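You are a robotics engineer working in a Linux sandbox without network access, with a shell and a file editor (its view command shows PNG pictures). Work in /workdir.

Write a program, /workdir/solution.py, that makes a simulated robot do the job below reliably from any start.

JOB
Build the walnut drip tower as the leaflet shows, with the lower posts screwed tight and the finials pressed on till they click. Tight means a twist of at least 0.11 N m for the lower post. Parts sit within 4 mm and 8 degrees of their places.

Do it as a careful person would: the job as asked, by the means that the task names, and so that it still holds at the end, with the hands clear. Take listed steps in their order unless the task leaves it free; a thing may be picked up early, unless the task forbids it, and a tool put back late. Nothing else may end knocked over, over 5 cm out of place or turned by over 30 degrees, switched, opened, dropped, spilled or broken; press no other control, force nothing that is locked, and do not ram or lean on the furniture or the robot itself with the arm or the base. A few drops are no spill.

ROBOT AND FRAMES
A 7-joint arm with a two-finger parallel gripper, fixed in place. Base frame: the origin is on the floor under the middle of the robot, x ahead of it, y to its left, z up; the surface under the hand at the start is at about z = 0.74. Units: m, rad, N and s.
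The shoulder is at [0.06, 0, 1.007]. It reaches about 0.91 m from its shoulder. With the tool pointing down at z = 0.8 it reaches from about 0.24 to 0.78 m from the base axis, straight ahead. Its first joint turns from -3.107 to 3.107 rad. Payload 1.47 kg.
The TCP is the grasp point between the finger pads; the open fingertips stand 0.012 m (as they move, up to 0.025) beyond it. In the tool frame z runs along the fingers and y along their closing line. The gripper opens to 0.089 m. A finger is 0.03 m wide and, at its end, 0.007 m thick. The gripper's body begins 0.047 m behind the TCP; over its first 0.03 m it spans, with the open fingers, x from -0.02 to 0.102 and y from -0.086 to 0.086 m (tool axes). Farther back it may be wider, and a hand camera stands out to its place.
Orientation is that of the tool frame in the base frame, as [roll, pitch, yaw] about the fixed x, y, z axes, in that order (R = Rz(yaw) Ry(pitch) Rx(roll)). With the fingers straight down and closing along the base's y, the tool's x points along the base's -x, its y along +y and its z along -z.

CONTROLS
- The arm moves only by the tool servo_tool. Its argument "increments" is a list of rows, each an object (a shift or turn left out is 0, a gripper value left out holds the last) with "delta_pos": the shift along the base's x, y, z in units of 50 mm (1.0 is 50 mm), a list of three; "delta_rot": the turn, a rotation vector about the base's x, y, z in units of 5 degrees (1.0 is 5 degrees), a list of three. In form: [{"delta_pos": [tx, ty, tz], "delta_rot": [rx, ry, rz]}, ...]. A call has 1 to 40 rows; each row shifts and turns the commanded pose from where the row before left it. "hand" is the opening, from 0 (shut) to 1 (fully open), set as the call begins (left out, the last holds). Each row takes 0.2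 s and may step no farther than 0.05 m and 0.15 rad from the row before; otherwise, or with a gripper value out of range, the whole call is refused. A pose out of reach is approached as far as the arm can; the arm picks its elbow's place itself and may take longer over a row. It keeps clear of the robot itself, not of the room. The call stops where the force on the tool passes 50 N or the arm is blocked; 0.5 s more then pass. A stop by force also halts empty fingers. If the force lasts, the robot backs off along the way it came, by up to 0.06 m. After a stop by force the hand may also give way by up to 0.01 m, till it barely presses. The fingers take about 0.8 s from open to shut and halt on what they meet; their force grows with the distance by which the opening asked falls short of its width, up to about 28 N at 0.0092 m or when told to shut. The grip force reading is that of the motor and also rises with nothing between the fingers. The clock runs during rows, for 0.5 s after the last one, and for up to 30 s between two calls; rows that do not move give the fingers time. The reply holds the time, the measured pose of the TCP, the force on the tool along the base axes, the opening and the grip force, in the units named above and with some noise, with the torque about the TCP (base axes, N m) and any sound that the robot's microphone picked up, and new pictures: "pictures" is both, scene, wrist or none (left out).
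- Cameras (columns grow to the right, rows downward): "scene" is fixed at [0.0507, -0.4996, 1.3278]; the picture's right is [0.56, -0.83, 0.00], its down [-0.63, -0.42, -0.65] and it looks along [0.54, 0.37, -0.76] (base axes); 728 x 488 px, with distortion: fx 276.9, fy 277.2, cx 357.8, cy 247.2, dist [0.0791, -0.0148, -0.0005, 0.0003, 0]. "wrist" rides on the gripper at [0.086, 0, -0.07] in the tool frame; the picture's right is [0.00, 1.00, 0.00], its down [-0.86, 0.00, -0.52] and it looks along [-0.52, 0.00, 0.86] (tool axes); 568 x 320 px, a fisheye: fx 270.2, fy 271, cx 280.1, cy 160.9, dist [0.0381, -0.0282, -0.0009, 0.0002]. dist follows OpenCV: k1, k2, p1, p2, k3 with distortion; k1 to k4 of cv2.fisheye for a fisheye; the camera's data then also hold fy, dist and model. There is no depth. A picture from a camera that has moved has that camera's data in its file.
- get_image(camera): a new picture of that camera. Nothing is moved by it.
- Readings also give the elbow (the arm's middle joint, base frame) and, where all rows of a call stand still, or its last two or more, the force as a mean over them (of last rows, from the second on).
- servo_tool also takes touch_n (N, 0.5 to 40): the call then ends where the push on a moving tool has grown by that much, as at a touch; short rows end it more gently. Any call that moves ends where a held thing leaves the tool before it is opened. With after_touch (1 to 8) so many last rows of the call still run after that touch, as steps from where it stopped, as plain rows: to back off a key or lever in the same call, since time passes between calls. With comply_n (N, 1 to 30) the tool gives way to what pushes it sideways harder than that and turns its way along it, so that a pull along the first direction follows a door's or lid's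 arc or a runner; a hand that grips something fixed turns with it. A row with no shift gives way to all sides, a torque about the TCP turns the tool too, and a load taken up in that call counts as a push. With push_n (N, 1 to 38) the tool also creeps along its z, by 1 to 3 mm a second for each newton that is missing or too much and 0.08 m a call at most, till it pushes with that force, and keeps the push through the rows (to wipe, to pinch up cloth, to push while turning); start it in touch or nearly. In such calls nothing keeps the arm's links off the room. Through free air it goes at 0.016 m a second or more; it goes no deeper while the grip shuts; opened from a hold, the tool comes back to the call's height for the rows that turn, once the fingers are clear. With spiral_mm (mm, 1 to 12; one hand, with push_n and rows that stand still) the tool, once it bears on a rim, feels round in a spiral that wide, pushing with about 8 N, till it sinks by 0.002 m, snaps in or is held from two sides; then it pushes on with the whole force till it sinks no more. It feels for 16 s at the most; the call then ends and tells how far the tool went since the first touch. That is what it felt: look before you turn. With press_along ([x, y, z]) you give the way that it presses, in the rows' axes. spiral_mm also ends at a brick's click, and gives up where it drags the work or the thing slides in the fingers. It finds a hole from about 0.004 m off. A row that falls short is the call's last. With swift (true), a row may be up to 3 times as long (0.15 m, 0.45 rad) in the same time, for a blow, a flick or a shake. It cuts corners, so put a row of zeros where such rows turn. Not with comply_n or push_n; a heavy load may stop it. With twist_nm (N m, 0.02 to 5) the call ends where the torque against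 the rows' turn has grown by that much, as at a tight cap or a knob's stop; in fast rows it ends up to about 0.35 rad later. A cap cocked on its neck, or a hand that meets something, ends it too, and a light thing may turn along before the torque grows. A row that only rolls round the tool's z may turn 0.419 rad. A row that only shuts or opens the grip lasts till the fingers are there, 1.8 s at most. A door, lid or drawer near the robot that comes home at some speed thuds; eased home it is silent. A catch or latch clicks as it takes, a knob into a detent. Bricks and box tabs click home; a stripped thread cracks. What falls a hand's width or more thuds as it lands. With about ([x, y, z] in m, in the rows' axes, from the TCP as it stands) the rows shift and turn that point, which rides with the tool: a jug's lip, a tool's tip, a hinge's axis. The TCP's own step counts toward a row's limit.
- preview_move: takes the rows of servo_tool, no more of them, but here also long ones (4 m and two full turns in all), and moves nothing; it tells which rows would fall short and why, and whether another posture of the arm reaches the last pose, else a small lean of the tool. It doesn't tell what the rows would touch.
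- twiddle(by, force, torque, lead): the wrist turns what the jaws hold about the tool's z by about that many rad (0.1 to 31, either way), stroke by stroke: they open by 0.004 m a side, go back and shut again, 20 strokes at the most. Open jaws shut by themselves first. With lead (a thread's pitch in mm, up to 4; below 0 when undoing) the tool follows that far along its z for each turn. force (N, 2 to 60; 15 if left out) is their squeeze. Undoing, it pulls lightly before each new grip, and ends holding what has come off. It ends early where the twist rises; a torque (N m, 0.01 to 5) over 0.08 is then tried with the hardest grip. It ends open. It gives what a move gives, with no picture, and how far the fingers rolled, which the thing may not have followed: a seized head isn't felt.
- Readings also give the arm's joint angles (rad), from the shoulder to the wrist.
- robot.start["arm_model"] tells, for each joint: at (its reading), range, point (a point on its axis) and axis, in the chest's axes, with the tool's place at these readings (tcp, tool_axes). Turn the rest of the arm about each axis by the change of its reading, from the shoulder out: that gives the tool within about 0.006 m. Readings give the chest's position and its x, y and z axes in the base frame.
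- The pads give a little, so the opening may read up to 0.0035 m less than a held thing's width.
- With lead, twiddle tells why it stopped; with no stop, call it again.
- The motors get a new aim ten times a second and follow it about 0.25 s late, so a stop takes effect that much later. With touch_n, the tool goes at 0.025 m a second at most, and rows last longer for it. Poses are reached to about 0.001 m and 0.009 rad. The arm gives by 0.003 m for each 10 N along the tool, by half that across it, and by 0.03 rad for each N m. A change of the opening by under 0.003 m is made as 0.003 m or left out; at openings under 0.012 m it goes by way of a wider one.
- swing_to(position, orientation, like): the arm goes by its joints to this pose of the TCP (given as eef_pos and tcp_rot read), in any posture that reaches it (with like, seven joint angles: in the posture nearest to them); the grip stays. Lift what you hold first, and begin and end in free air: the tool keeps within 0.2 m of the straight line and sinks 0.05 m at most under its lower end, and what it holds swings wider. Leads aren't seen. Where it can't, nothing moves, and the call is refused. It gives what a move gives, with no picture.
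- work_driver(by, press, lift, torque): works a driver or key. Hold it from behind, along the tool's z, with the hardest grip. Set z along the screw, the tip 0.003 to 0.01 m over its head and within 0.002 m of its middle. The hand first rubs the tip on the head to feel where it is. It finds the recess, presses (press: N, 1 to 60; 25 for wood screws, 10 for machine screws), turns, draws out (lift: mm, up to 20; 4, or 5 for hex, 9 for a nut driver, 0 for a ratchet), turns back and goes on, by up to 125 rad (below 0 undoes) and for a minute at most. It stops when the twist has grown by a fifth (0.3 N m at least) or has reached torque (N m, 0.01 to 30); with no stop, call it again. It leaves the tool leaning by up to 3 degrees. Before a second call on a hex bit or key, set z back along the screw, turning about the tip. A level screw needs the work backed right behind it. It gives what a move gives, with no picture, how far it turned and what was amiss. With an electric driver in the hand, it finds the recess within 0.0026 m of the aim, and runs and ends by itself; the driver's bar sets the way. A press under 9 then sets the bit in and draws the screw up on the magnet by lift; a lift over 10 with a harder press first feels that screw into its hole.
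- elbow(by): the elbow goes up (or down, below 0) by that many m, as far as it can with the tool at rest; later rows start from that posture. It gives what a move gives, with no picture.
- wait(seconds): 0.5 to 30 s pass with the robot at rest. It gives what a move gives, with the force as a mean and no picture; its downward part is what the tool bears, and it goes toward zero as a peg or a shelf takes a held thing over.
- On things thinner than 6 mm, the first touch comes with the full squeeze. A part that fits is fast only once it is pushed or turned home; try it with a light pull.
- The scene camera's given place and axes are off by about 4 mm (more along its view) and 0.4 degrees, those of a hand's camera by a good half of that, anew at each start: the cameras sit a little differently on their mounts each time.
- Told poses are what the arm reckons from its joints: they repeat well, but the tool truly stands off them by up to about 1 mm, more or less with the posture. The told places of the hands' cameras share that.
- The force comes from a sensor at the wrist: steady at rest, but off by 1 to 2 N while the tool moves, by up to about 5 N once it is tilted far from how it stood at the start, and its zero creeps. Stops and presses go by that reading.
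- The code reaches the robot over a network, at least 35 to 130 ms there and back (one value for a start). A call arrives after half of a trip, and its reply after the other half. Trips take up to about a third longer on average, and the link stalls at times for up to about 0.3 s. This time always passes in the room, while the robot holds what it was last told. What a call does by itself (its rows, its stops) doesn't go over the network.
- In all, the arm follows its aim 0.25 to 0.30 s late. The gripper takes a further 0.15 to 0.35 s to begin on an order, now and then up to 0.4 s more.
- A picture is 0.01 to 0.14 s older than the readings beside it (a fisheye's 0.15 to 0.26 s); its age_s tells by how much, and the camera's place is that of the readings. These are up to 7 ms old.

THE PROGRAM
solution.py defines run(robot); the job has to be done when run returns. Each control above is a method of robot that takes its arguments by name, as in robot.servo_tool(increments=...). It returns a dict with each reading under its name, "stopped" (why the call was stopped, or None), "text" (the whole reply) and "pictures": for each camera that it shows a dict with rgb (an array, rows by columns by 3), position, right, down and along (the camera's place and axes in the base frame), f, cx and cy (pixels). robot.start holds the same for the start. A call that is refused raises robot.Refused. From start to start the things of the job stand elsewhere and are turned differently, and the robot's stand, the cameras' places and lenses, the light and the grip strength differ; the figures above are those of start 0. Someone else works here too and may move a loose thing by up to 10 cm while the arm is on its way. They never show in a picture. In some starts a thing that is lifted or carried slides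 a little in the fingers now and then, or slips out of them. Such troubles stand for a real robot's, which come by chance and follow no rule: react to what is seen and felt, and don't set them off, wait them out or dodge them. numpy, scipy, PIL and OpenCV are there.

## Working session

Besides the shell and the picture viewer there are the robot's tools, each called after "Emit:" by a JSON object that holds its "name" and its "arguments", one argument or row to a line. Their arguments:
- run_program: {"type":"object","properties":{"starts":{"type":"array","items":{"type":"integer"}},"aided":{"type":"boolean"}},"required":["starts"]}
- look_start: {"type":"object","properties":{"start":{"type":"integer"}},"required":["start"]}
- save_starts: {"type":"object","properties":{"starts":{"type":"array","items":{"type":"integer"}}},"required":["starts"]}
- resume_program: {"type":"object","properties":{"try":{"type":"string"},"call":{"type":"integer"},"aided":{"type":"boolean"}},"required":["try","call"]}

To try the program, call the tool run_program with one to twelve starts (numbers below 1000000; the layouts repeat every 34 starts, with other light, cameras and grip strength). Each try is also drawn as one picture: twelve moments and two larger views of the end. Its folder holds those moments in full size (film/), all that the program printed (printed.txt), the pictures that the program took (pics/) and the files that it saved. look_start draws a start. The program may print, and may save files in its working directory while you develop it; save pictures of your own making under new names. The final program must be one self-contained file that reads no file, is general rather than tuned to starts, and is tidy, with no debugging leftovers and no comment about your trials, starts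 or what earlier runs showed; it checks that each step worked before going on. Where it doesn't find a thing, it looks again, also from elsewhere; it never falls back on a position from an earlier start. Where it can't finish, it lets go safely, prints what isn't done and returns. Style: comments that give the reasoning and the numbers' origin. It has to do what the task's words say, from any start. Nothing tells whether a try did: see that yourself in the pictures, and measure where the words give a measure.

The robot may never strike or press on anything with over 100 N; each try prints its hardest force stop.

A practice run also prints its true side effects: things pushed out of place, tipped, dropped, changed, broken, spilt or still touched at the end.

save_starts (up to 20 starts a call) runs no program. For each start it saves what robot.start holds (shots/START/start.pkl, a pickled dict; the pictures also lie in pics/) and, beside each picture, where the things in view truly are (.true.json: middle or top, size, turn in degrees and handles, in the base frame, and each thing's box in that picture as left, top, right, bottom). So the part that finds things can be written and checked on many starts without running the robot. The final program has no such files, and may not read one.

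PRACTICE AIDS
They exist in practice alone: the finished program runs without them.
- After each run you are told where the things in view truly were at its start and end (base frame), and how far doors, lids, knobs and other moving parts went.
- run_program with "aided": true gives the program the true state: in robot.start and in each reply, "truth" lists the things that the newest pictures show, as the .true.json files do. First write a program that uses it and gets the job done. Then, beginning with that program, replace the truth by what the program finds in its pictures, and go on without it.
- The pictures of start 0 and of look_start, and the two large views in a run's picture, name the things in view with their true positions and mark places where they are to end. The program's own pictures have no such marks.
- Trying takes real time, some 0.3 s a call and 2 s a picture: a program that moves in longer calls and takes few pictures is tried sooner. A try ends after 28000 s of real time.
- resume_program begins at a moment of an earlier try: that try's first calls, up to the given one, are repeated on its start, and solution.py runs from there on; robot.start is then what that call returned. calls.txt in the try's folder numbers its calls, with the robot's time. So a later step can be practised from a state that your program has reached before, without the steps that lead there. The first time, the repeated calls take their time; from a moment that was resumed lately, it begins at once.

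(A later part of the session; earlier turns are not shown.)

```bash
cd /workdir; cat src/70_job.py | sed -n 420,790p
```

```text
                return best[1], view
        raise Trouble(f"the {self.held.shape.name} sits too askew in the fingers")

    def insert(self, seat, entry, slack, push, tries):
        """Lower the held part onto its seat; where it lands on the rim, try again a little to each side.

        It is seated once it stands less than slack too high. Returns whether it is.
        """
        over = respun(self.held.shape, seat, self.carried().pose).raised(entry + 2.5 * MM) @ self.held.pose.inverse()
        # The readings of these short steps steady the aim.
        if not all(self.feel(over.raised(height), step=0.005) for height in (0.006, 0.004, 0.002, 0)):
            return False
        around = [heading(a + r) * r * MM for r in (0.9, 1.8, 2.7) for a in np.arange(0, 6.2, 1.05 / r ** 0.5)]
        for aside in around[:tries]:
            self.feel(self.arm.aim.raised(-entry - 4.5 * MM), push)
            if self.carried().pose.p[2] < seat.p[2] + slack:
                return True
            self.move(line(self.arm.aim, self.arm.aim.raised(max(over.p[2] - self.arm.aim.p[2], 0)), 0.004), rest=1)
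            if not self.feel(over.shifted(aside)):
                break
        return False

    def set_in(self, locate, entry, slack, push, hover, view):
        """Insert the held part where locate finds its seat in a picture; if it won't go, look again and try longer."""
        for tries in (1, 7, 24):
            seat = locate(view)
            if self.insert(seat, entry, slack, push, tries):
                return
            view = self.rise(max(seat.p[2] + hover - self.carried().pose.p[2], 0.012))
            self.check_hold(view)
        raise Trouble(f"the {self.held.shape.name} doesn't go into its place")

    def clearance(self, spots, ignore):
        """How far spots are from the nearest thing, and from the nearest thing or rim of a tray."""
        low = spots * [1, 1, 0] + UP * (TABLE + 0.015)
        room = np.min([other.distance(low) for other in self.others(ignore, *self.trays)], 0)
        return room, np.min([abs(TRAY.beyond(tray.pose.local(low))) for tray in self.trays] + [room], 0)

    def free_spots(self, ignore=None):
        """A few places well within reach that have the most room round them; a tray's rim stops what rolls."""
        grid = product(*(np.arange(0.06 - half, half - 0.06, 0.015) for half in self.room.table.shape.half[:2]), [0])
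        spots = np.array([[*point[:2], self.floor(point)] for point in self.room.table.pose.apply(list(grid))])
        room, rims = self.clearance(spots, ignore)
        merit = (np.minimum(room, 0.1) - 2 * np.maximum(0.06 - rims, 0) + 0.02 * (spots[:, 2] > TABLE)
                 - 0.2 * abs(np.linalg.norm((spots - SHOULDER)[:, :2], axis=1) - 0.5)
                 - 0.04 * np.linalg.norm(spots - (ignore or self.carried()).middle, axis=1))
        chosen = []
        for spot in spots[np.argsort(-merit)]:
            if len(chosen) < 3 and all(np.linalg.norm(spot - old) > 0.08 for old in chosen):
                chosen.append(spot)
        return chosen

    def rests(self, shape, ignore=None):
        """Sets of poses in which a part may be left on a free spot, the most useful first."""
        def clear(thing):
            skin = thing.pose.apply(shape.skin) + UP * 0.003
            return all(other.distance(skin).min() > 0.002 for other in self.others(ignore))

        spots = self.free_spots(ignore)
        for tilt in RELEASE_TILTS[shape]:
            yaws = np.arange(0, 6.2, 30 * DEG) if tilt % 180 or not shape.round else [0]
            things = filter(clear, (resting(shape, tilt * DEG, yaw, spot) for spot in spots for yaw in yaws))
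            places = [pose for thing in things for pose in spins(shape, thing.pose, rolls=[0])]
            if places:
                yield places

    def set_down(self, places):
        """Leave the held part at one of some free places, and see how it has settled."""
        shape = self.held.shape
        place, _ = self.carry(places, 0.025, self.grasp)
        self.feel(self.arm.aim.raised(-0.035), 4)
        self.let_go()
        self.room.loose.append(Thing(shape, place))
        if place.tilt > 8 * DEG:
            self.rise(0.04)
            raise Lost(f"the {shape.name} was laid down to be taken anew", self.room.loose.pop())

    def put_aside(self, thing):
        """Move a part to a free spot, if it can be reached."""
        for places in self.rests(thing.shape, thing):
            plan = self.plan(thing, places, 0.025)
            if plan:
                self.take(plan)
                self.set_down(places)
                return True
        return False

    def nudge(self, thing):
        """With the shut fingertips, push a part that is hemmed in 3 cm toward open room. True if that can be done."""
        def room_after(shift):
            return self.clearance(skin + shift, thing)[1].min()

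        skin, balls = thing.pose.apply(thing.shape.skin), padded_balls(0)
        ways = [way for way in map(heading, np.arange(0, 6.2, 15 * DEG))
                if min(room_after(way * k * 0.01) for k in (1, 2, 3)) > min(room_after(0), 0.005) - 2 * MM]
        # A little chance in the choice keeps a push that has failed from being tried over and over.
        away = (thing.middle - SHOULDER) * [1, 1, 0]
        ways.sort(key=lambda way: CHANCE.uniform(0, 0.01) - room_after(way * 0.03) - room_after(way * 0.12) / 2
                  + way @ unit(away) * max(np.linalg.norm(away) - 0.68, 0))
        heights = [skin[:, 2].min() + 0.003, min(skin[:, 2].min() + 0.013, thing.middle[2]), skin[:, 2].max() - 0.003]
        for way, aside, height, lean, spin in product(ways, (0, 0.008, -0.008, 0.016, -0.016), heights,
                                                      (0, 0.3, 0.6, 0.85), (90, -90, 0, 180)):
            tip = np.r_[thing.middle[:2], height + 0.015 * np.sin(lean)] + cross(way, UP) * aside
            hand = backed(hand_pose(tip, bearing(way) + spin * DEG, lean), tip_depth(0))
            while (thing.distance(hand.apply(balls[:, :3])) - balls[:, 3]).min() < 2 * MM:
                hand = hand.shifted(-way * 2 * MM)
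            end = hand.shifted(way * 0.032)
            if (self.room.gap([hand], balls) > MM > self.room.gap([hand.shifted(way * 0.006)], balls)
                    and self.room.gap(line(backed(hand, 0.06), hand, 0.004), balls) > MM
                    and self.room.gap(line(hand, end, 0.004) + line(end, backed(end, 0.06), 0.01), balls, [thing]) > MM):
                self.go(backed(hand, 0.06), 0.0)
                if self.feel(hand):
                    self.feel(end)
                self.arm.straight(backed(self.arm.aim, 0.06), 0.015)
                return True
        return False

    def loosen(self, thing):
        """Give a part that can't be grasped more room, by pushing it or by taking a neighbour away."""
        if not self.nudge(thing):
            skin = thing.pose.apply(thing.shape.skin)
            gaps = {other: other.distance(skin).min() for other in self.room.loose if other is not thing}
            if any(self.put_aside(other) for other in sorted(gaps, key=gaps.get) if gaps[other] < 0.05):
                return
        self.room.loose.remove(thing)
        raise Lost(f"the {thing.shape.name} can't be grasped where it is", thing)

    def put_in_holder(self, thing):
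        """Stand a glass or the valve in its holder, if that can be done with one grasp."""
        shape = thing.shape
        holder = next((other for other in self.room.fixtures if other.shape in HOLDERS and other.shape is SUPPORTS.get(shape)), None)
        if not holder:
            return False
        holder = Thing(holder.shape, Pose([*holder.middle[:2], self.floor(holder.middle)]))
        places, hover = spins(shape, holder.pose), holder.shape.height + 0.014
        plan = self.plan(thing, places, hover)
        if not plan:
            return False

        def locate(view):
            return fit([holder], [view], [0.002, 0.002, 0, 0, 0, 0], [self.carried()], (6, 4, 3, 2))[0][0].pose

        self.take(plan)
        self.set_in(locate, 0.013, 0.005, 5, hover, self.carry(places, hover, plan.grasp)[1])
        self.room.loose.append(self.carried())
        self.let_go()
        return True

    def free_hand(self):
        """Get rid of the held part without harm: on a free spot, or at worst gently right where the hand is."""
        shape = self.held.shape
        for places in self.rests(shape):
            if self.held and best_hold(self.room, places, self.grasp, 0.025, []):
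                self.set_down(places)
        if self.held:
            self.feel(self.arm.aim.raised(TABLE - self.arm.aim.p[2]), 4, 0.005)
            left = self.carried()
            self.let_go()
            raise Lost(f"the {shape.name} was left where it was", left)

    # ---- building

    @property
    def step(self):
        return STEPS[len(self.room.tower) - 1]

    def seat(self, step):
        """Where a step's part belongs, going by how its mate really stands."""
        base, mate = self.room.tower[0], self.room.tower[step.mate]
        pose = base.pose @ Pose([step.side * POST_X, 0, step.seat * MM])
        if step.mate:
            pose.p[:2] = mate.pose.apply(UP * mate.shape.height)[:2]
        elif step.shape is SHELF:
            left, right = [t.pose.apply(UP * t.shape.height) for t in self.room.tower
                           if t.shape in (LOWER_POST, UPPER_POST)][-2:]
            pose = Pose([*(left + right)[:2] / 2, pose.p[2]], turn(UP * bearing(right - left)))
        return pose

    def refit_tower(self, views):
        """Bring the tower in line with pictures. Near parts count most, as they show largest."""
        others = self.room.loose + ([self.carried()] if self.held else [])
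        solid = [thing for thing in self.room.tower if thing.shape.colour != "glass"]
        moved, support = fit(solid, views, [0.002, 0.002, 0, 0, 0, 0.02], others, (6, 4, 3, 2, 1.5))
        motion = moved[0].pose @ solid[0].pose.inverse()
        self.room.tower = [Thing(thing.shape, motion @ thing.pose) for thing in self.room.tower]
        return support

    def screw_down(self):
        """Turn a lower post until its twist rises to 0.15 N m, a third more than is asked."""
        post = self.carried()
        if self.held.pose.tilt < np.pi - 2 * DEG or np.linalg.norm(self.held.middle - UPRIGHT_POST.middle) > 4 * MM:
            # The wrist turns about the tool's axis, so a leaning or slipped hold has to be changed first.
            self.let_go()
            self.room.loose.append(post)
            upright = [grasp for grasp in grasps(LOWER_POST) if grasp.hand.tilt > np.pi - DEG and abs(grasp.hand.p[0]) < MM]
            plan = plan_move(self.room, self.arm.aim, post, 0.01, spins(LOWER_POST, post.pose), 0.01, upright)
            if not plan:
                raise Trouble("the lower post is out of reach for the upright hand")
            self.grip(plan)
        for _ in range(4):
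            self.arm.read(self.robot.twiddle(by=30, force=20, torque=0.15, lead=1.0))
            if "torque asked" in self.arm.reply["text"]:
                return
        self.room.loose.append(post)
        self.let_go()
        raise Trouble("the lower post doesn't tighten")

    def press_home(self, finial):
        """Press a finial on with the shut fingertips, as the pads would slide on it. True if it has clicked."""
        for lean in LEANS:
            press = hand_pose(UP * FINIAL.height, 0, lean)
            press = Grasp(backed(press, tip_depth(0)), 0, 0, 0.02, padded_balls(0), 0)
            best = best_hold(self.room, spins(FINIAL, finial.pose), press, 0.02, [finial])
            if best:
                break
        else:
            raise Trouble("the finial is out of reach for pressing")
        over = best[1].raised(0.02) @ press.hand
        self.go(over, 0.0)
        # A push fit takes 35 N at most, and arm and fingers together give by 7 mm for each 10 N.
        for force in (25, 33, 40):
            if "snap" not in self.arm.heard:
                self.feel(over.raised(-0.06), force, 0.002)
                self.arm.straight(over, 0.01)
        return "snap" in self.arm.heard

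    def inspect(self, step, views):
        """See that the part just set stands in its place, and add it to the tower."""
        def in_place(thing):
            return thing and np.linalg.norm(thing.middle - expected.middle) < 3.5 * MM and thing.pose.tilt < 5 * DEG

        shape = step.shape
        self.room.tower.append(Thing(shape, self.seat(step)))
        try:
            views += self.side_view(self.arm.pose)
            self.refit_tower(views)
            if not in_place(self.remeasure(expected := self.room.tower[-1], views)):
                views = self.look_round(expected.middle) or views
        finally:
            expected = self.room.tower.pop()
        seen = self.remeasure(expected, views)
        if seen and not in_place(seen):
            self.room.loose.append(seen)
            raise Trouble(f"the {shape.name} sits askew")
        if not seen:
            # It was felt to go in, so it counts as in place unless it turns up elsewhere.
            with self.minding(expected):
                found = self.hunt(shape, expected.middle)
            if sure(found) and not overlap(found, expected):
                self.room.loose.append(found)
                raise Trouble(f"the {shape.name} has fallen off")
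        # The seat leaves the part a millimetre of play, and the carafe's ring a little more.
        play = (2 if shape is CARAFE else 0.7) * MM
        placed, _ = fit([expected], views, [play, play, 0.0003, 0.008, 0.008, 0.01], self.others(), (5, 4, 3, 2, 1.5))
        self.room.tower += placed

    def in_turn(self):
        """The loose parts in the order of their use: of two alike, one on the base or else the farther goes first."""
        return sorted(self.room.loose, key=lambda thing: -np.linalg.norm((thing.middle - SHOULDER)[:2]) - self.over_base(thing))

    def mount(self, step):
        """Fetch a step's part and set it in its place, or at least bring it where that can be done."""
        def locate(view):
            self.refit_tower([view])
            return self.seat(step)

        shape, hover = step.shape, step.hover * MM
        parts = [thing for thing in self.in_turn() if thing.shape is shape]
        if not parts:
            raise Lost(f"no {shape.name} is to be seen", Thing(shape, self.seat(step)))
        places = spins(shape, self.seat(step))
        for thing in parts[:1] if self.over_base(parts[0]) else parts:
            if thing.pose.tilt > 8 * DEG and self.put_in_holder(thing):
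                return
            plan = self.plan(thing, places, hover)
            if plan:
                break
        else:
            if not any(self.put_aside(thing) for thing in parts):
                self.loosen(parts[0])
            return
        self.take(plan)
        self.arm.heard = ""
        # A lower post or a finial stands 3 mm high until it is screwed or pressed home.
        slack, push = (6.5, 8) if shape in (LOWER_POST, FINIAL) else (np.clip(0.6 * step.entry, 3, 5), 5)
        self.set_in(locate, step.entry * MM, slack * MM, push, hover, self.carry(places, hover, plan.grasp)[1])
        if shape is LOWER_POST:
            self.screw_down()
        placed = self.carried()
        view = self.let_go()
        if shape is FINIAL:
            with self.minding(placed):
                if not self.press_home(placed):
                    raise Lost("the finial doesn't click", placed)
            self.room.tower.append(Thing(shape, self.seat(step)))
        else:
            self.inspect(step, [view])

    def shut_in(self):
        """The parts from which the tower will keep the arm by the time they are needed."""
        parts, base, later = self.in_turn(), self.room.tower[0], Room()
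        later.fixtures, later.tower = self.room.fixtures, list(self.room.tower)
        for step in STEPS[len(self.room.tower) - 1:]:
            for thing in [thing for thing in parts if thing.shape is step.shape][:1]:
                parts.remove(thing)
                if step is not self.step and not any(
                        best_hold(later, spins(thing.shape, thing.pose), grasp, self.lift_for(thing), [])
                        for grasp in grasps(thing.shape) + spare_grasps(thing.shape) * int(thing.pose.tilt > 8 * DEG)):
                    yield thing
            later.tower.append(Thing(step.shape, base.pose @ Pose([step.side * POST_X, 0, step.seat * MM])))

    def clear_way(self):
        """Move one part that lies on the base or would get shut in, if there is one. True if one was moved."""
        on_base = [thing for thing in self.room.loose if thing.shape is not self.step.shape and self.over_base(thing)]
        return any(self.put_in_holder(thing) or self.put_aside(thing) for thing in on_base + list(self.shut_in()))

    def build(self):
        self.take_stock()
        setbacks, lost = 0, None
        while len(self.room.tower) <= len(STEPS):
            done = len(self.room.tower)
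            try:
                if self.held:
                    self.free_hand()
                elif lost:
                    thing, lost = lost, None
                    self.adopt(self.hunt(thing.shape, thing.middle))
                elif not self.clear_way():
                    self.mount(self.step)
            except Trouble as trouble:
                print(f"Step {done}: {trouble}.")
                lost = getattr(trouble, "thing", lost)
            setbacks = 0 if len(self.room.tower) > done else setbacks + 1
            self.room.whim = 1.5 * (setbacks > 5)
            if setbacks > 20:
                raise Trouble(f"the {self.step.shape.name} could not be set in place")

    def withdraw(self):
        """Leave the hand empty, high up and near the robot."""
        if self.held:
            with suppress(Trouble):
                self.free_hand()
        for radius, height in product((0.3, 0.45), (1.25, 1.32)):
            with suppress(Trouble):
                self.go(from_polar([outward(self.arm.pose.p), radius, height, 0, 0, 0]))
                return


class Lost(Trouble):
    """A part is not where it was thought to be."""

    def __init__(self, message, thing):
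        super().__init__(message)
        self.thing = thing


def run(robot):
    builder = Builder(robot)
    try:
        builder.build()
    except (Trouble, robot.Refused) as trouble:
        left = STEPS[max(len(builder.room.tower) - 1, 0):]
        print(f"Giving up: {trouble}. Not in place:", ", ".join(step.shape.name for step in left))
    with suppress(robot.Refused):
        builder.withdraw()
```

```bash
cd /workdir; cat src/60_plan.py; cat src/50_find.py
```

```text
# --------------------------------------------------------- choosing a grasp

# Where a part is pinched, in mm: the width there, the height of that place, and
# how far the fingertips may reach past it (the deepest hold first).
# The rubber ring would squash across, so it is taken by its wall, off its axis:
# the edges of the 30 mm finger inside meet the bore 11 mm from the middle.
Band = namedtuple("Band", "width height depths asides off", defaults=[(0, 5, -5, 9, -9), 0])
BANDS = {LOWER_POST: [Band(20, 120, (20, 14))], UPPER_POST: [Band(20, 126, (20, 14))],
         CARAFE: [Band(49.5, 97, (16, 11))], COVER: [Band(54, 14, (10, 6))],
         SHELF: [Band(58, 8, (10, 6))], RING: [Band(15.7, 14, (4, 3), (0,), 19.1)],
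         BREW_GLASS: [Band(56, 86, (16, 10))], FILTER: [Band(12, 56, (10, 7))],
         DISH: [Band(59, 15, (11, 7))],
         FINIAL: [Band(21, 11, (9, 6)), Band(21, 14, (6, 4, 2.5), (0, 6, -6, 9, -9, -11, -13))],
         VALVE: [Band(48, 46, (9, 4)), Band(35, 33, (5, 3))],
         WATER_GLASS: [Band(59, 88, (16, 10))], LID: [Band(18, 26, (11, 7))]}

# A part that has fallen is taken from any side and wherever it can be (width, height),
# and where it lies low, with the tips or a corner of the pads (aside, depth).
SPARE_BANDS = {LOWER_POST: [(20, 108), (20, 70), (20, 30)], UPPER_POST: [(20, 114), (20, 70), (20, 30)],
               CARAFE: [(49.5, 90), (81, 35)], COVER: [(54, 11.5), (40, 3)], SHELF: [(58, 6)],
               RING: [(54, 12), (43.4, 3)], BREW_GLASS: [(56, 80), (56, 55), (56, 34)], FILTER: [(12, 51), (48, 2.3)],
               DISH: [(59, 11), (49, 3)], FINIAL: [(20.5, 9), (20.5, 13)], VALVE: [(48, 44), (35, 33), (10, 17)],
               WATER_GLASS: [(59, 82), (58, 55), (57, 34)], LID: [(18, 20), (61, 9), (54, 3)]}
SPARE_HOLDS = [(0, 14), (0, 8), (6, 7), (-6, 7), (0, 4), (10, 5), (-10, 5), (12, 3), (-12, 3)]
LEANS = np.array([0, 8, -8, 16, -16, 24, -24, 32, 38, 44, 50]) * DEG

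# hand: the hand's pose in the part's frame. back: how far it draws back to be clear of the part.
Grasp = namedtuple("Grasp", "hand width opening back balls cost")
Plan = namedtuple("Plan", "thing grasp pick cost")


@lru_cache(None)
def padded_balls(*widths):
    """The hand at some openings, with a margin of 4 mm on all but the fingers, whose place is known best."""
    balls = np.vstack([hand_balls(width) for width in widths])
    balls[balls[:, 3] > 0.01, 3] += 4 * MM
    return balls


def as_grasps(shape, options):
    """Grasps, the best first, from options of (cost, place on the part, width, lean, aside, depth) in mm."""
    found = []
    for (cost, place, width, lean, aside, depth), play in product(options, (12, 6)):
        width, opening = width * MM, min((width + play) * MM, FULL_OPENING)
        hand = hand_pose(np.array(place) * MM, 0, lean)
        hand = hand.shifted(-hand.R @ [aside * MM, 0, tip_depth(width) - depth * MM])
        balls = padded_balls(width + 2 * MM)
        if (shape.distance(hand.apply(balls[:, :3])) - balls[:, 3]).min() > 0:
            back = tip_depth(opening) - hand.local(shape.skin)[:, 2].min() + 0.018
            found.append(Grasp(hand, width, opening, back, padded_balls(width, opening), cost + 0.3 * (play < 12)))
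    return sorted(found, key=lambda grasp: grasp.cost)


@lru_cache(None)
def grasps(shape):
    """The ways to hold a standing part. The best is upright, deep, and in the middle of the pads.

    Off their middle, the fingers keep away from a wall, or their lower corner from the floor.
    """
    return as_grasps(shape, [
        (order + abs(lean) / (25 * DEG) + 0.3 * band.depths.index(depth) + (aside / 12) ** 2 + abs(along) / 60,
         (along, band.off, band.height), band.width, lean, aside, depth)
        for order, band in enumerate(BANDS[shape])
        for lean, depth, aside, along in product(LEANS, band.depths, band.asides, (0,) if shape.round else (0, -30))])


@lru_cache(None)
def spare_grasps(shape):
    return as_grasps(shape, [
        (0.3 * order + 6 / depth + (aside / 14) ** 2 + abs(along) / 60, (along, 0, height), width, lean, aside, depth)
        for order, (width, height) in enumerate(SPARE_BANDS[shape])
        for lean, (aside, depth), along in product(np.arange(-180, 180, 7.5) * DEG, SPARE_HOLDS,
                                                   (0,) if shape.round else (0, 30, -30, 60, -60))])


def spins(shape, pose, rolls=(0, -22, 22)):
    """The poses that are one and the same for this part, and in which the fingers close about on the level."""
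    if not shape.round:
        return [pose, pose @ Pose([0, 0, 0], turn(UP * np.pi))]
    if np.sin(pose.tilt) < 0.15:
        return [pose @ Pose([0, 0, 0], turn(UP * yaw)) for yaw in np.arange(0, 6.2, 7.5 * DEG)]
    R = turn(UP * bearing(pose.axis)) @ turn([0, pose.tilt, 0])
    return [Pose(pose.p, R @ turn(UP * (side + roll) * DEG)) for side in (0, 180) for roll in rolls]


def best_hold(room, poses, grasp, lift, ignore):
    """Of a part's poses, the one that suits the hand best, as (cost, pose); None if none does."""
    # Most fail at once, as the hand would point upward or reach below the table top.
    ups = np.array([pose.R[2] for pose in poses])
    heights = np.array([pose.p[2] for pose in poses]) + ups @ grasp.hand.p
    lowest = heights + (ups @ grasp.hand.R @ grasp.balls[:, :3].T - grasp.balls[:, 3]).min(1)
    poses = [poses[k] for k in np.flatnonzero((ups @ grasp.hand.axis < 0.05) & (lowest > TABLE))]
    if not poses:
        return None
    hands = [pose @ grasp.hand for pose in poses]
    arm = postures(hands)
    costs = (0.12 * abs(arm.angles[:, 6]) + 0.1 * abs(arm.angles[:, 4]) + np.maximum(0, 1 - arm.spare / 0.02)
             + 3 * np.maximum(0, 0.5 - arm.angles[:, 5])
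             + [4 * abs(hand.R[2, 1]) + 2 * max(0.7 + hand.axis[2], 0) for hand in hands]
             + CHANCE.uniform(0, room.whim, len(hands)))
    usable = [k for k in np.argsort(costs) if arm.spare[k] > 0.003]
    if not usable:
        return None
    best = None
    for k in np.array(usable)[room.gaps([hands[k] for k in usable], grasp.balls, ignore) > 0.8 * MM]:
        if best and costs[k] >= best[0]:
            break
        # A little higher the floor no longer counts, and what is left is the room at the sides.
        ways = [hands[k].raised(h) for h in np.linspace(0.008, lift, int(lift / 0.012) + 2)]
        ways += [backed(hands[k], d) for d in np.linspace(0.012, grasp.back, int(grasp.back / 0.012) + 1)]
        gap = room.gap(ways, grasp.balls, ignore)
        cost = costs[k] + 2 * max(0, 1 - gap / (8 * MM))
        if gap > 0.8 * MM and (not best or cost < best[0]):
            best = cost, poses[k]
    return best


def skin_balls(thing):
    skin = thing.pose.apply(thing.shape.skin)
    return np.c_[skin, np.zeros(len(skin))]


def plan_move(room, start, thing, lift, places, hover, options):
    """The one of some grasps that serves best both for taking a thing and for setting it in one of the places."""
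    best, dead_ends, picks = Plan(None, None, None, np.inf), 0, spins(thing.shape, thing.pose)
    for grasp in options:
        if grasp.cost + 0.3 >= best.cost or dead_ends > 5:
            break
        pick = best_hold(room, picks, grasp, lift, [thing])
        place = pick and best_hold(room, places, grasp, hover, [thing])
        if place and grasp.cost + pick[0] + place[0] < best.cost:
            hand = pick[1] @ grasp.hand
            laden = np.vstack([padded_balls(grasp.width), skin_balls(Thing(thing.shape, grasp.hand.inverse()))])
            if (room.route(start, backed(hand, grasp.back), padded_balls(grasp.opening))
                    and room.route(hand.raised(lift), place[1].raised(hover) @ grasp.hand, laden, [thing])):
                best = Plan(thing, grasp, pick[1], grasp.cost + pick[0] + place[0])
            else:
                dead_ends += 1
    return best if best.thing else None


def respun(shape, pose, like):
    """The same pose of a part, spun about its axis to be as near as possible to another."""
    if shape.round:
        return Pose(pose.p, turn(cross(like.axis, pose.axis) / np.sinc(angle_between(like.axis, pose.axis) / np.pi)) @ like.R)
    return max(spins(shape, pose), key=lambda spun: spun.R[:, 0] @ like.R[:, 0])


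# ------------------------------------------------------------ finding parts

class Chart:
    """The table from above: for each cell and colour, the share of the pictures that show it there."""
    CELL = 3 * MM
    CORNER = np.array([-0.25, -0.9, TABLE + 0.008])

    def __init__(self, views):
        x, y = np.mgrid[0:1.4:self.CELL, 0:1.9:self.CELL]
        self.points = self.CORNER + np.stack([x, y, 0 * x], -1)
        seen, votes = np.zeros(x.shape), {tint: np.zeros(x.shape, np.float32) for tint in TINTS}
        for view in views:
            uv = view.project(self.points)
            weight = view.shows(uv) * unit(view.told.p - self.points)[..., 2] ** 2
            seen += weight
            colours = view.colours(uv)
            for tint in TINTS:
                votes[tint] += weight * tinted(colours, tint)
        self.seen = seen > 0.1
        for tint in TINTS:
            votes[tint] *= self.seen / (seen + 1e-6)
        self.share = votes

    def disc(self, diameter):
        return cv2.getStructuringElement(cv2.MORPH_ELLIPSE, (int(diameter / self.CELL) | 1,) * 2)

    def patches(self, mask, least_width):
        """The outlines of a mask's patches, largest first."""
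        mask = cv2.morphologyEx(mask.astype(np.uint8), cv2.MORPH_OPEN, self.disc(least_width))
        outlines = cv2.findContours(mask, cv2.RETR_EXTERNAL, cv2.CHAIN_APPROX_SIMPLE)[0]
        return sorted(outlines, key=cv2.contourArea, reverse=True)

    def table_top(self):
        """The space over the table, which is the rectangle round the green patches."""
        green = [patch for patch in self.patches(self.share["table"] > 0.6, 0.04)
                 if cv2.contourArea(patch) * self.CELL ** 2 > 0.008]
        if not green:
            raise Trouble("the table is nowhere to be seen")
        pose, size = self.rectangle(np.vstack(green))
        return Thing(Board("table", [*size / MM, 400], [], None), pose.raised(-0.1))

    def rectangle(self, patch):
        """The pose of the rectangle round a patch, with y along its length, and its size."""
        (y, x), (along_y, along_x), angle = cv2.minAreaRect(patch)
        yaw = (90 * (along_x > along_y) - angle) * DEG
        return (Pose([*self.CORNER[:2] + self.CELL * np.array([x, y]), TABLE], turn(UP * yaw)),
                np.sort([along_x, along_y]) * self.CELL)

    def trays(self, table):
        patches = self.patches((self.share["tray"] > 0.4) & (table.distance(self.points) < 0), 0.009)
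        return [Thing(TRAY, pose) for pose, size in map(self.rectangle, patches)
                if abs(size - 2 * TRAY.half[:2]).max() < 0.06]

    def clutter(self, table, known):
        """Boxes, square to the table, round whatever else takes up a hand's width of it."""
        other = (table.distance(self.points) < 0) & self.seen & (self.share["table"] < 0.1)
        for thing in known:
            other[other] = thing.distance(self.points[other]) > 0.012
        boxes = []
        for patch in self.patches(other, 0.07):
            corners = table.pose.local(self.points[patch[:, 0, 1], patch[:, 0, 0]])[:, :2]
            middle = table.pose.apply([*(corners.min(0) + corners.max(0)) / 2, 0])
            if np.ptp(corners, axis=0).min() > 0.095:
                boxes.append(Thing(Board("bin", [*np.ptp(corners, axis=0) / MM, 100], [], None),
                                   Pose([*middle[:2], TABLE], table.pose.R)))
        return boxes

    def spots(self, tint, fallen, table):
        """Places, one tile apart, near which a part of this colour may be."""
        area = (self.seen & (table.distance(self.points) < 0)).astype(np.uint8)
        if tint != "glass" or fallen:
            area &= sum(self.share[name] for name in tint.split()) > 0.35
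        if fallen:
            # Blurred edges take on all sorts of colours, but only in thin lines.
            area = cv2.morphologyEx(area, cv2.MORPH_OPEN, self.disc(0.02 if tint == "glass" else 0.009))
        step = int(TILE / self.CELL)
        near = cv2.dilate(area, np.ones((step + 4, step + 4), np.uint8))
        return self.points[::step, ::step][near[::step, ::step] > 0]


TILE = 0.045


def lattice(reach, step, heights=(0,)):
    """Small offsets to every side."""
    steps = np.arange(-reach, reach + step / 2, step)
    return np.array(list(product(steps, steps, heights)))


def resting(shape, tilt, yaw, spot):
    """The shape with its middle over a spot and its lowest point on it."""
    R = turn(UP * yaw) @ turn([0, tilt, 0])
    return Thing(shape, Pose(spot - R @ shape.middle * [1, 1, 0] + UP * shape.depth_below(R[:, 2]), R))


def gleam_share(thing, views, others):
    """How much of a glass's mouth shows as a line that is brighter than both its sides."""
    points, tangents = circle(thing.shape.outside[-1, 0] - 1 * MM, thing.shape.height)
    points, tangents, hits, count = thing.pose.apply(points), tangents @ thing.pose.R.T, 0, 10
    for view in views:
        uv = view.project(points)
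        along = unit(view.project(points + 1e-4 * tangents) - uv)
        line, *sides = (sum(view.at(view.tone, uv + k * along + side * along[:, ::-1] * [1, -1]).mean(-1)
                            for k in (-1.5, 0, 1.5)) / 3 for side in (0, -2.5, 2.5))
        shown = view.shows(uv) & ~hidden(points, view.told.p, others)
        hits, count = hits + (shown & (line > np.maximum(*sides) + 0.5)).sum(), count + shown.sum()
    return hits / count


def veil_share(thing, views, others):
    """How much of a lying glass's flanks is paler just inside the outline than just outside."""
    hits, count = 0, 10
    for view in views:
        points, tangents = outline([thing], view, others)
        points = points[abs(tangents @ thing.pose.axis) > 0.9]
        if len(points):
            out = unit(thing.pose.local(points) * [1, 1, 0]) @ thing.pose.R.T * MM
            inside, outside = (sum(view.at(view.tone, view.project(points + out * side * k))[:, 2] for k in (2, 3, 4))
                               for side in (-1, 1))
            hits, count = hits + (inside > outside + 6).sum(), count + len(points)
    return hits / count


def colour_share(thing, views, others=()):
    """How much of the thing shows in its own colour; the pin of a post, which tells its ends apart, counts extra."""
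    def share(points, tint):
        points, hits, count = thing.pose.apply(points), 0, 0
        for view in views:
            uv = view.project(points)
            shown = view.shows(uv) & ~hidden(points, view.told.p, others)
            hits, count = hits + (tinted(view.colours(uv), tint) & shown).sum(), count + shown.sum()
        return hits / count if count else 0.7 * (tint == shape.colour)

    shape = thing.shape
    if shape in (LOWER_POST, UPPER_POST):
        pin = np.outer(shape.height - np.arange(3, 16, 2) * MM, UP)
        return share(shape.core, shape.colour) * min(1.0, 0.6 + share(pin, "brass glint") + 0.3 * (thing.pose.tilt < 0.1))
    return share(shape.core, shape.colour)


def settle(thing, views, others=(), shift=0.004, lean=0.03):
    """Fit a thing that is roughly placed, and rate the result by its edges and its colour."""
    near = best_views(views, thing.middle, 4)
    if not near:
        return Thing(thing.shape, thing.pose)
    (thing,), support = fit([thing], near, [shift] * 3 + [lean, lean, max(lean, 0.03)], others)
    if tint_of(thing) == "any":
        return Thing(thing.shape, thing.pose, support * min(1.0, gleam_share(thing, near, others) / 0.55))
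    if tint_of(thing) == "glass":
        support *= min(1.0, veil_share(thing, near, others) / 0.75) ** 2
        return Thing(thing.shape, thing.pose, support * min(1.0, colour_share(thing, near, others) / 0.65))
    return Thing(thing.shape, thing.pose, support * min(1.0, colour_share(thing, near, others) / 0.9) ** 2)


def footing(thing, others):
    """How likely a pose is: 1 where the thing just touches something, less where it floats, 0 where it is sunk in."""
    skin = thing.pose.apply(thing.shape.skin)
    # Things without a colour are modelled only roughly: they may bear a part, but don't rule it out.
    gap = min([skin[:, 2].min() - TABLE] + [max(other.distance(skin).min(), -1 if other.shape.colour else 0) for other in others])
    return 0.8 + 0.2 * np.exp(-(gap / 0.004) ** 2) if gap > 0 else np.exp(-(gap / 0.007) ** 2)


def polish(thing, views, others):
    """The best fit near that of a fallen thing. A fit sticks to the edges it first meets, so other leans are tried."""
    def refit(swing, lean=0.12):
        middle = Pose(best.middle)
        guess = Thing(thing.shape, middle.nudged(np.r_[0, 0, 0, swing]) @ middle.inverse() @ best.pose)
        offsets = lattice(0.008, 0.002, np.arange(-8, 9, 4) * MM)
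        guess.place(guess.pose.shifted(offsets[match(guess, near, offsets, 1).argmax()]))
        return rated(guess, lean)

    def rated(guess, lean):
        guess = settle(guess, views, others, 0.003, lean)
        return Thing(guess.shape, guess.pose, guess.rating * footing(guess, others))

    best, near = rated(thing, 0.12), best_views(views, thing.middle, 4)
    if not near:
        return best
    for _ in range(4):
        step = min(0.007 / thing.shape.bound, 0.4)
        across = heading(bearing(best.pose.axis) + np.pi / 2)
        swings = [axis * side * step for axis in (across, cross(across, best.pose.axis)) for side in (-1, 1)]
        swings += [0 * UP] + [axis * np.pi for axis in (across, UP) if thing.shape.round]
        better = max(map(refit, swings), key=lambda trial: trial.rating)
        best, gain = max(best, better, key=lambda trial: trial.rating), better.rating - best.rating
        if gain < 0.01:
            break
    # If standing or lying flat fits about as well, that is the likelier.
    flat = refit(heading(bearing(best.pose.axis) + np.pi / 2) * (np.pi / 2 * round(best.pose.tilt * 2 / np.pi) - best.pose.tilt), 0.004)
    return flat if flat.rating > 0.95 * best.rating else best


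def search(shape, views, spots, tilts, others, possible):
    """The best possible fits of a shape that rests near one of the spots, each with its rating.

    Without tilts it is taken to stand there. With them it has fallen, and may lie up to 2 cm higher on other things.
    """
    offsets, blur = (lattice(0.024, 0.004, (0, 0.009, 0.018)), 2) if tilts else (lattice(0.024, 0.002), 0)
    # From one yaw to the next, the ends move by about 8 mm.
    attitudes = [(tilt, yaw) for tilt in np.array(tilts or [0]) * DEG for yaw in
                 np.linspace(0, 2 * np.pi, int(1 + np.sin(tilt) * max(12, 2 * np.pi * shape.bound / 0.009)), False)]
    guesses = []
    for spot in spots:
        near = best_views(views, spot + UP * min(shape.radius, shape.height / 2), 3)
        if not shape.round:
            # A board's round middle is found first, then the way it is turned.
            score = match(Thing(shape.hub, Pose(spot)), near, offsets, blur / 2)
            turned = [resting(shape, 0, yaw, spot + offsets[score.argmax()]) for yaw in np.arange(0, np.pi, 3 * DEG)]
            guesses += [(match(thing, near, np.zeros((1, 3)), blur)[0], thing) for thing in turned if score.max() > 0.06]
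            continue
        for tilt, yaw in attitudes:
            thing = resting(shape, tilt, yaw, spot)
            score = match(thing, near, offsets, blur)
            guesses.append((score.max(), Thing(shape, thing.pose.shifted(offsets[score.argmax()]))))
    found, tried = [], []
    for _, guess in sorted(guesses, key=lambda guess: -guess[0]):
        if len(tried) < (30 if tilts else 10) and possible(guess) and not any(
                np.linalg.norm(guess.middle - old.middle) < 0.012 and angle_between(guess.pose.axis, old.pose.axis) < 0.4
                for old in tried):
            tried.append(guess)
            found.append(settle(guess, views, others, lean=0.15 if tilts else 0.03))
    found.sort(key=lambda thing: -thing.rating)
    if tilts:
        found = [polish(thing, views, others) for thing in found[:4]]
    return sorted(filter(possible, found), key=lambda thing: -thing.rating)


def measure_hold(view, held):
    """How a part sits in the fingers: as expected, or else slid and swung between the pads.

    Poses are in the tool frame. Returns the pose, whether the part has slid, and how well it fits.
    """
    hand, shape = view.hand, held.shape
    pinch = hand @ Pose([0, 0, tip_depth(view.width) - 0.005])
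    expected = Thing(shape, hand @ held.pose)
    (kept,), support = fit([expected], [view], [0.0007, 0.0006, 0.0005, 0.005, 0.008, 0.005], pivot=pinch)
    across = hand.R[:, 1]
    down = unit(across * across[2] - UP)
    steps = np.arange(-4, 4.1, 0.5) * MM
    offsets = np.array([down * d + cross(down, across) * s for d in steps for s in steps[3:-3]])
    guesses = []
    for slide, swing in product((0, 0.008, 0.016, 0.024), np.arange(-24, 25, 2) * DEG):
        pose = (pinch.nudged(np.r_[down * slide, across * swing]) @ pinch.inverse()) @ expected.pose
        # Of poses that look alike, the one that asks for the least sideways creep and swing is the likeliest.
        score = match(Thing(shape, pose), [view], offsets) * (1 - 30 * abs(offsets @ cross(down, across)) - 0.25 * abs(swing))
        guesses.append((score.max(), Thing(shape, pose.shifted(offsets[score.argmax()]))))
    fits = [fit([guess], [view], [0.001, 0.0006, 0.002, 0.005, 0.03, 0.005], pivot=pinch)
            for _, guess in sorted(guesses, key=lambda guess: -guess[0])[:4]]
    (moved,), better = max(fits, key=lambda result: result[1])
    # One picture hardly tells a shift along its line of sight, so any creep but a downward one needs clear proof.
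    shift = (moved.pose @ expected.pose.inverse()).apply(pinch.p) - pinch.p
    creep = abs(shift @ cross(down, across)) + max(-shift @ down, 0)
    ends = np.array([0 * UP, shape.height * UP])
    slid = (better > support + 0.01 + 30 * creep
            and np.linalg.norm(moved.pose.apply(ends) - kept.pose.apply(ends), axis=1).max() > 1.5 * MM)
    return hand.inverse() @ (moved if slid else kept).pose, slid, max(support, better)
```

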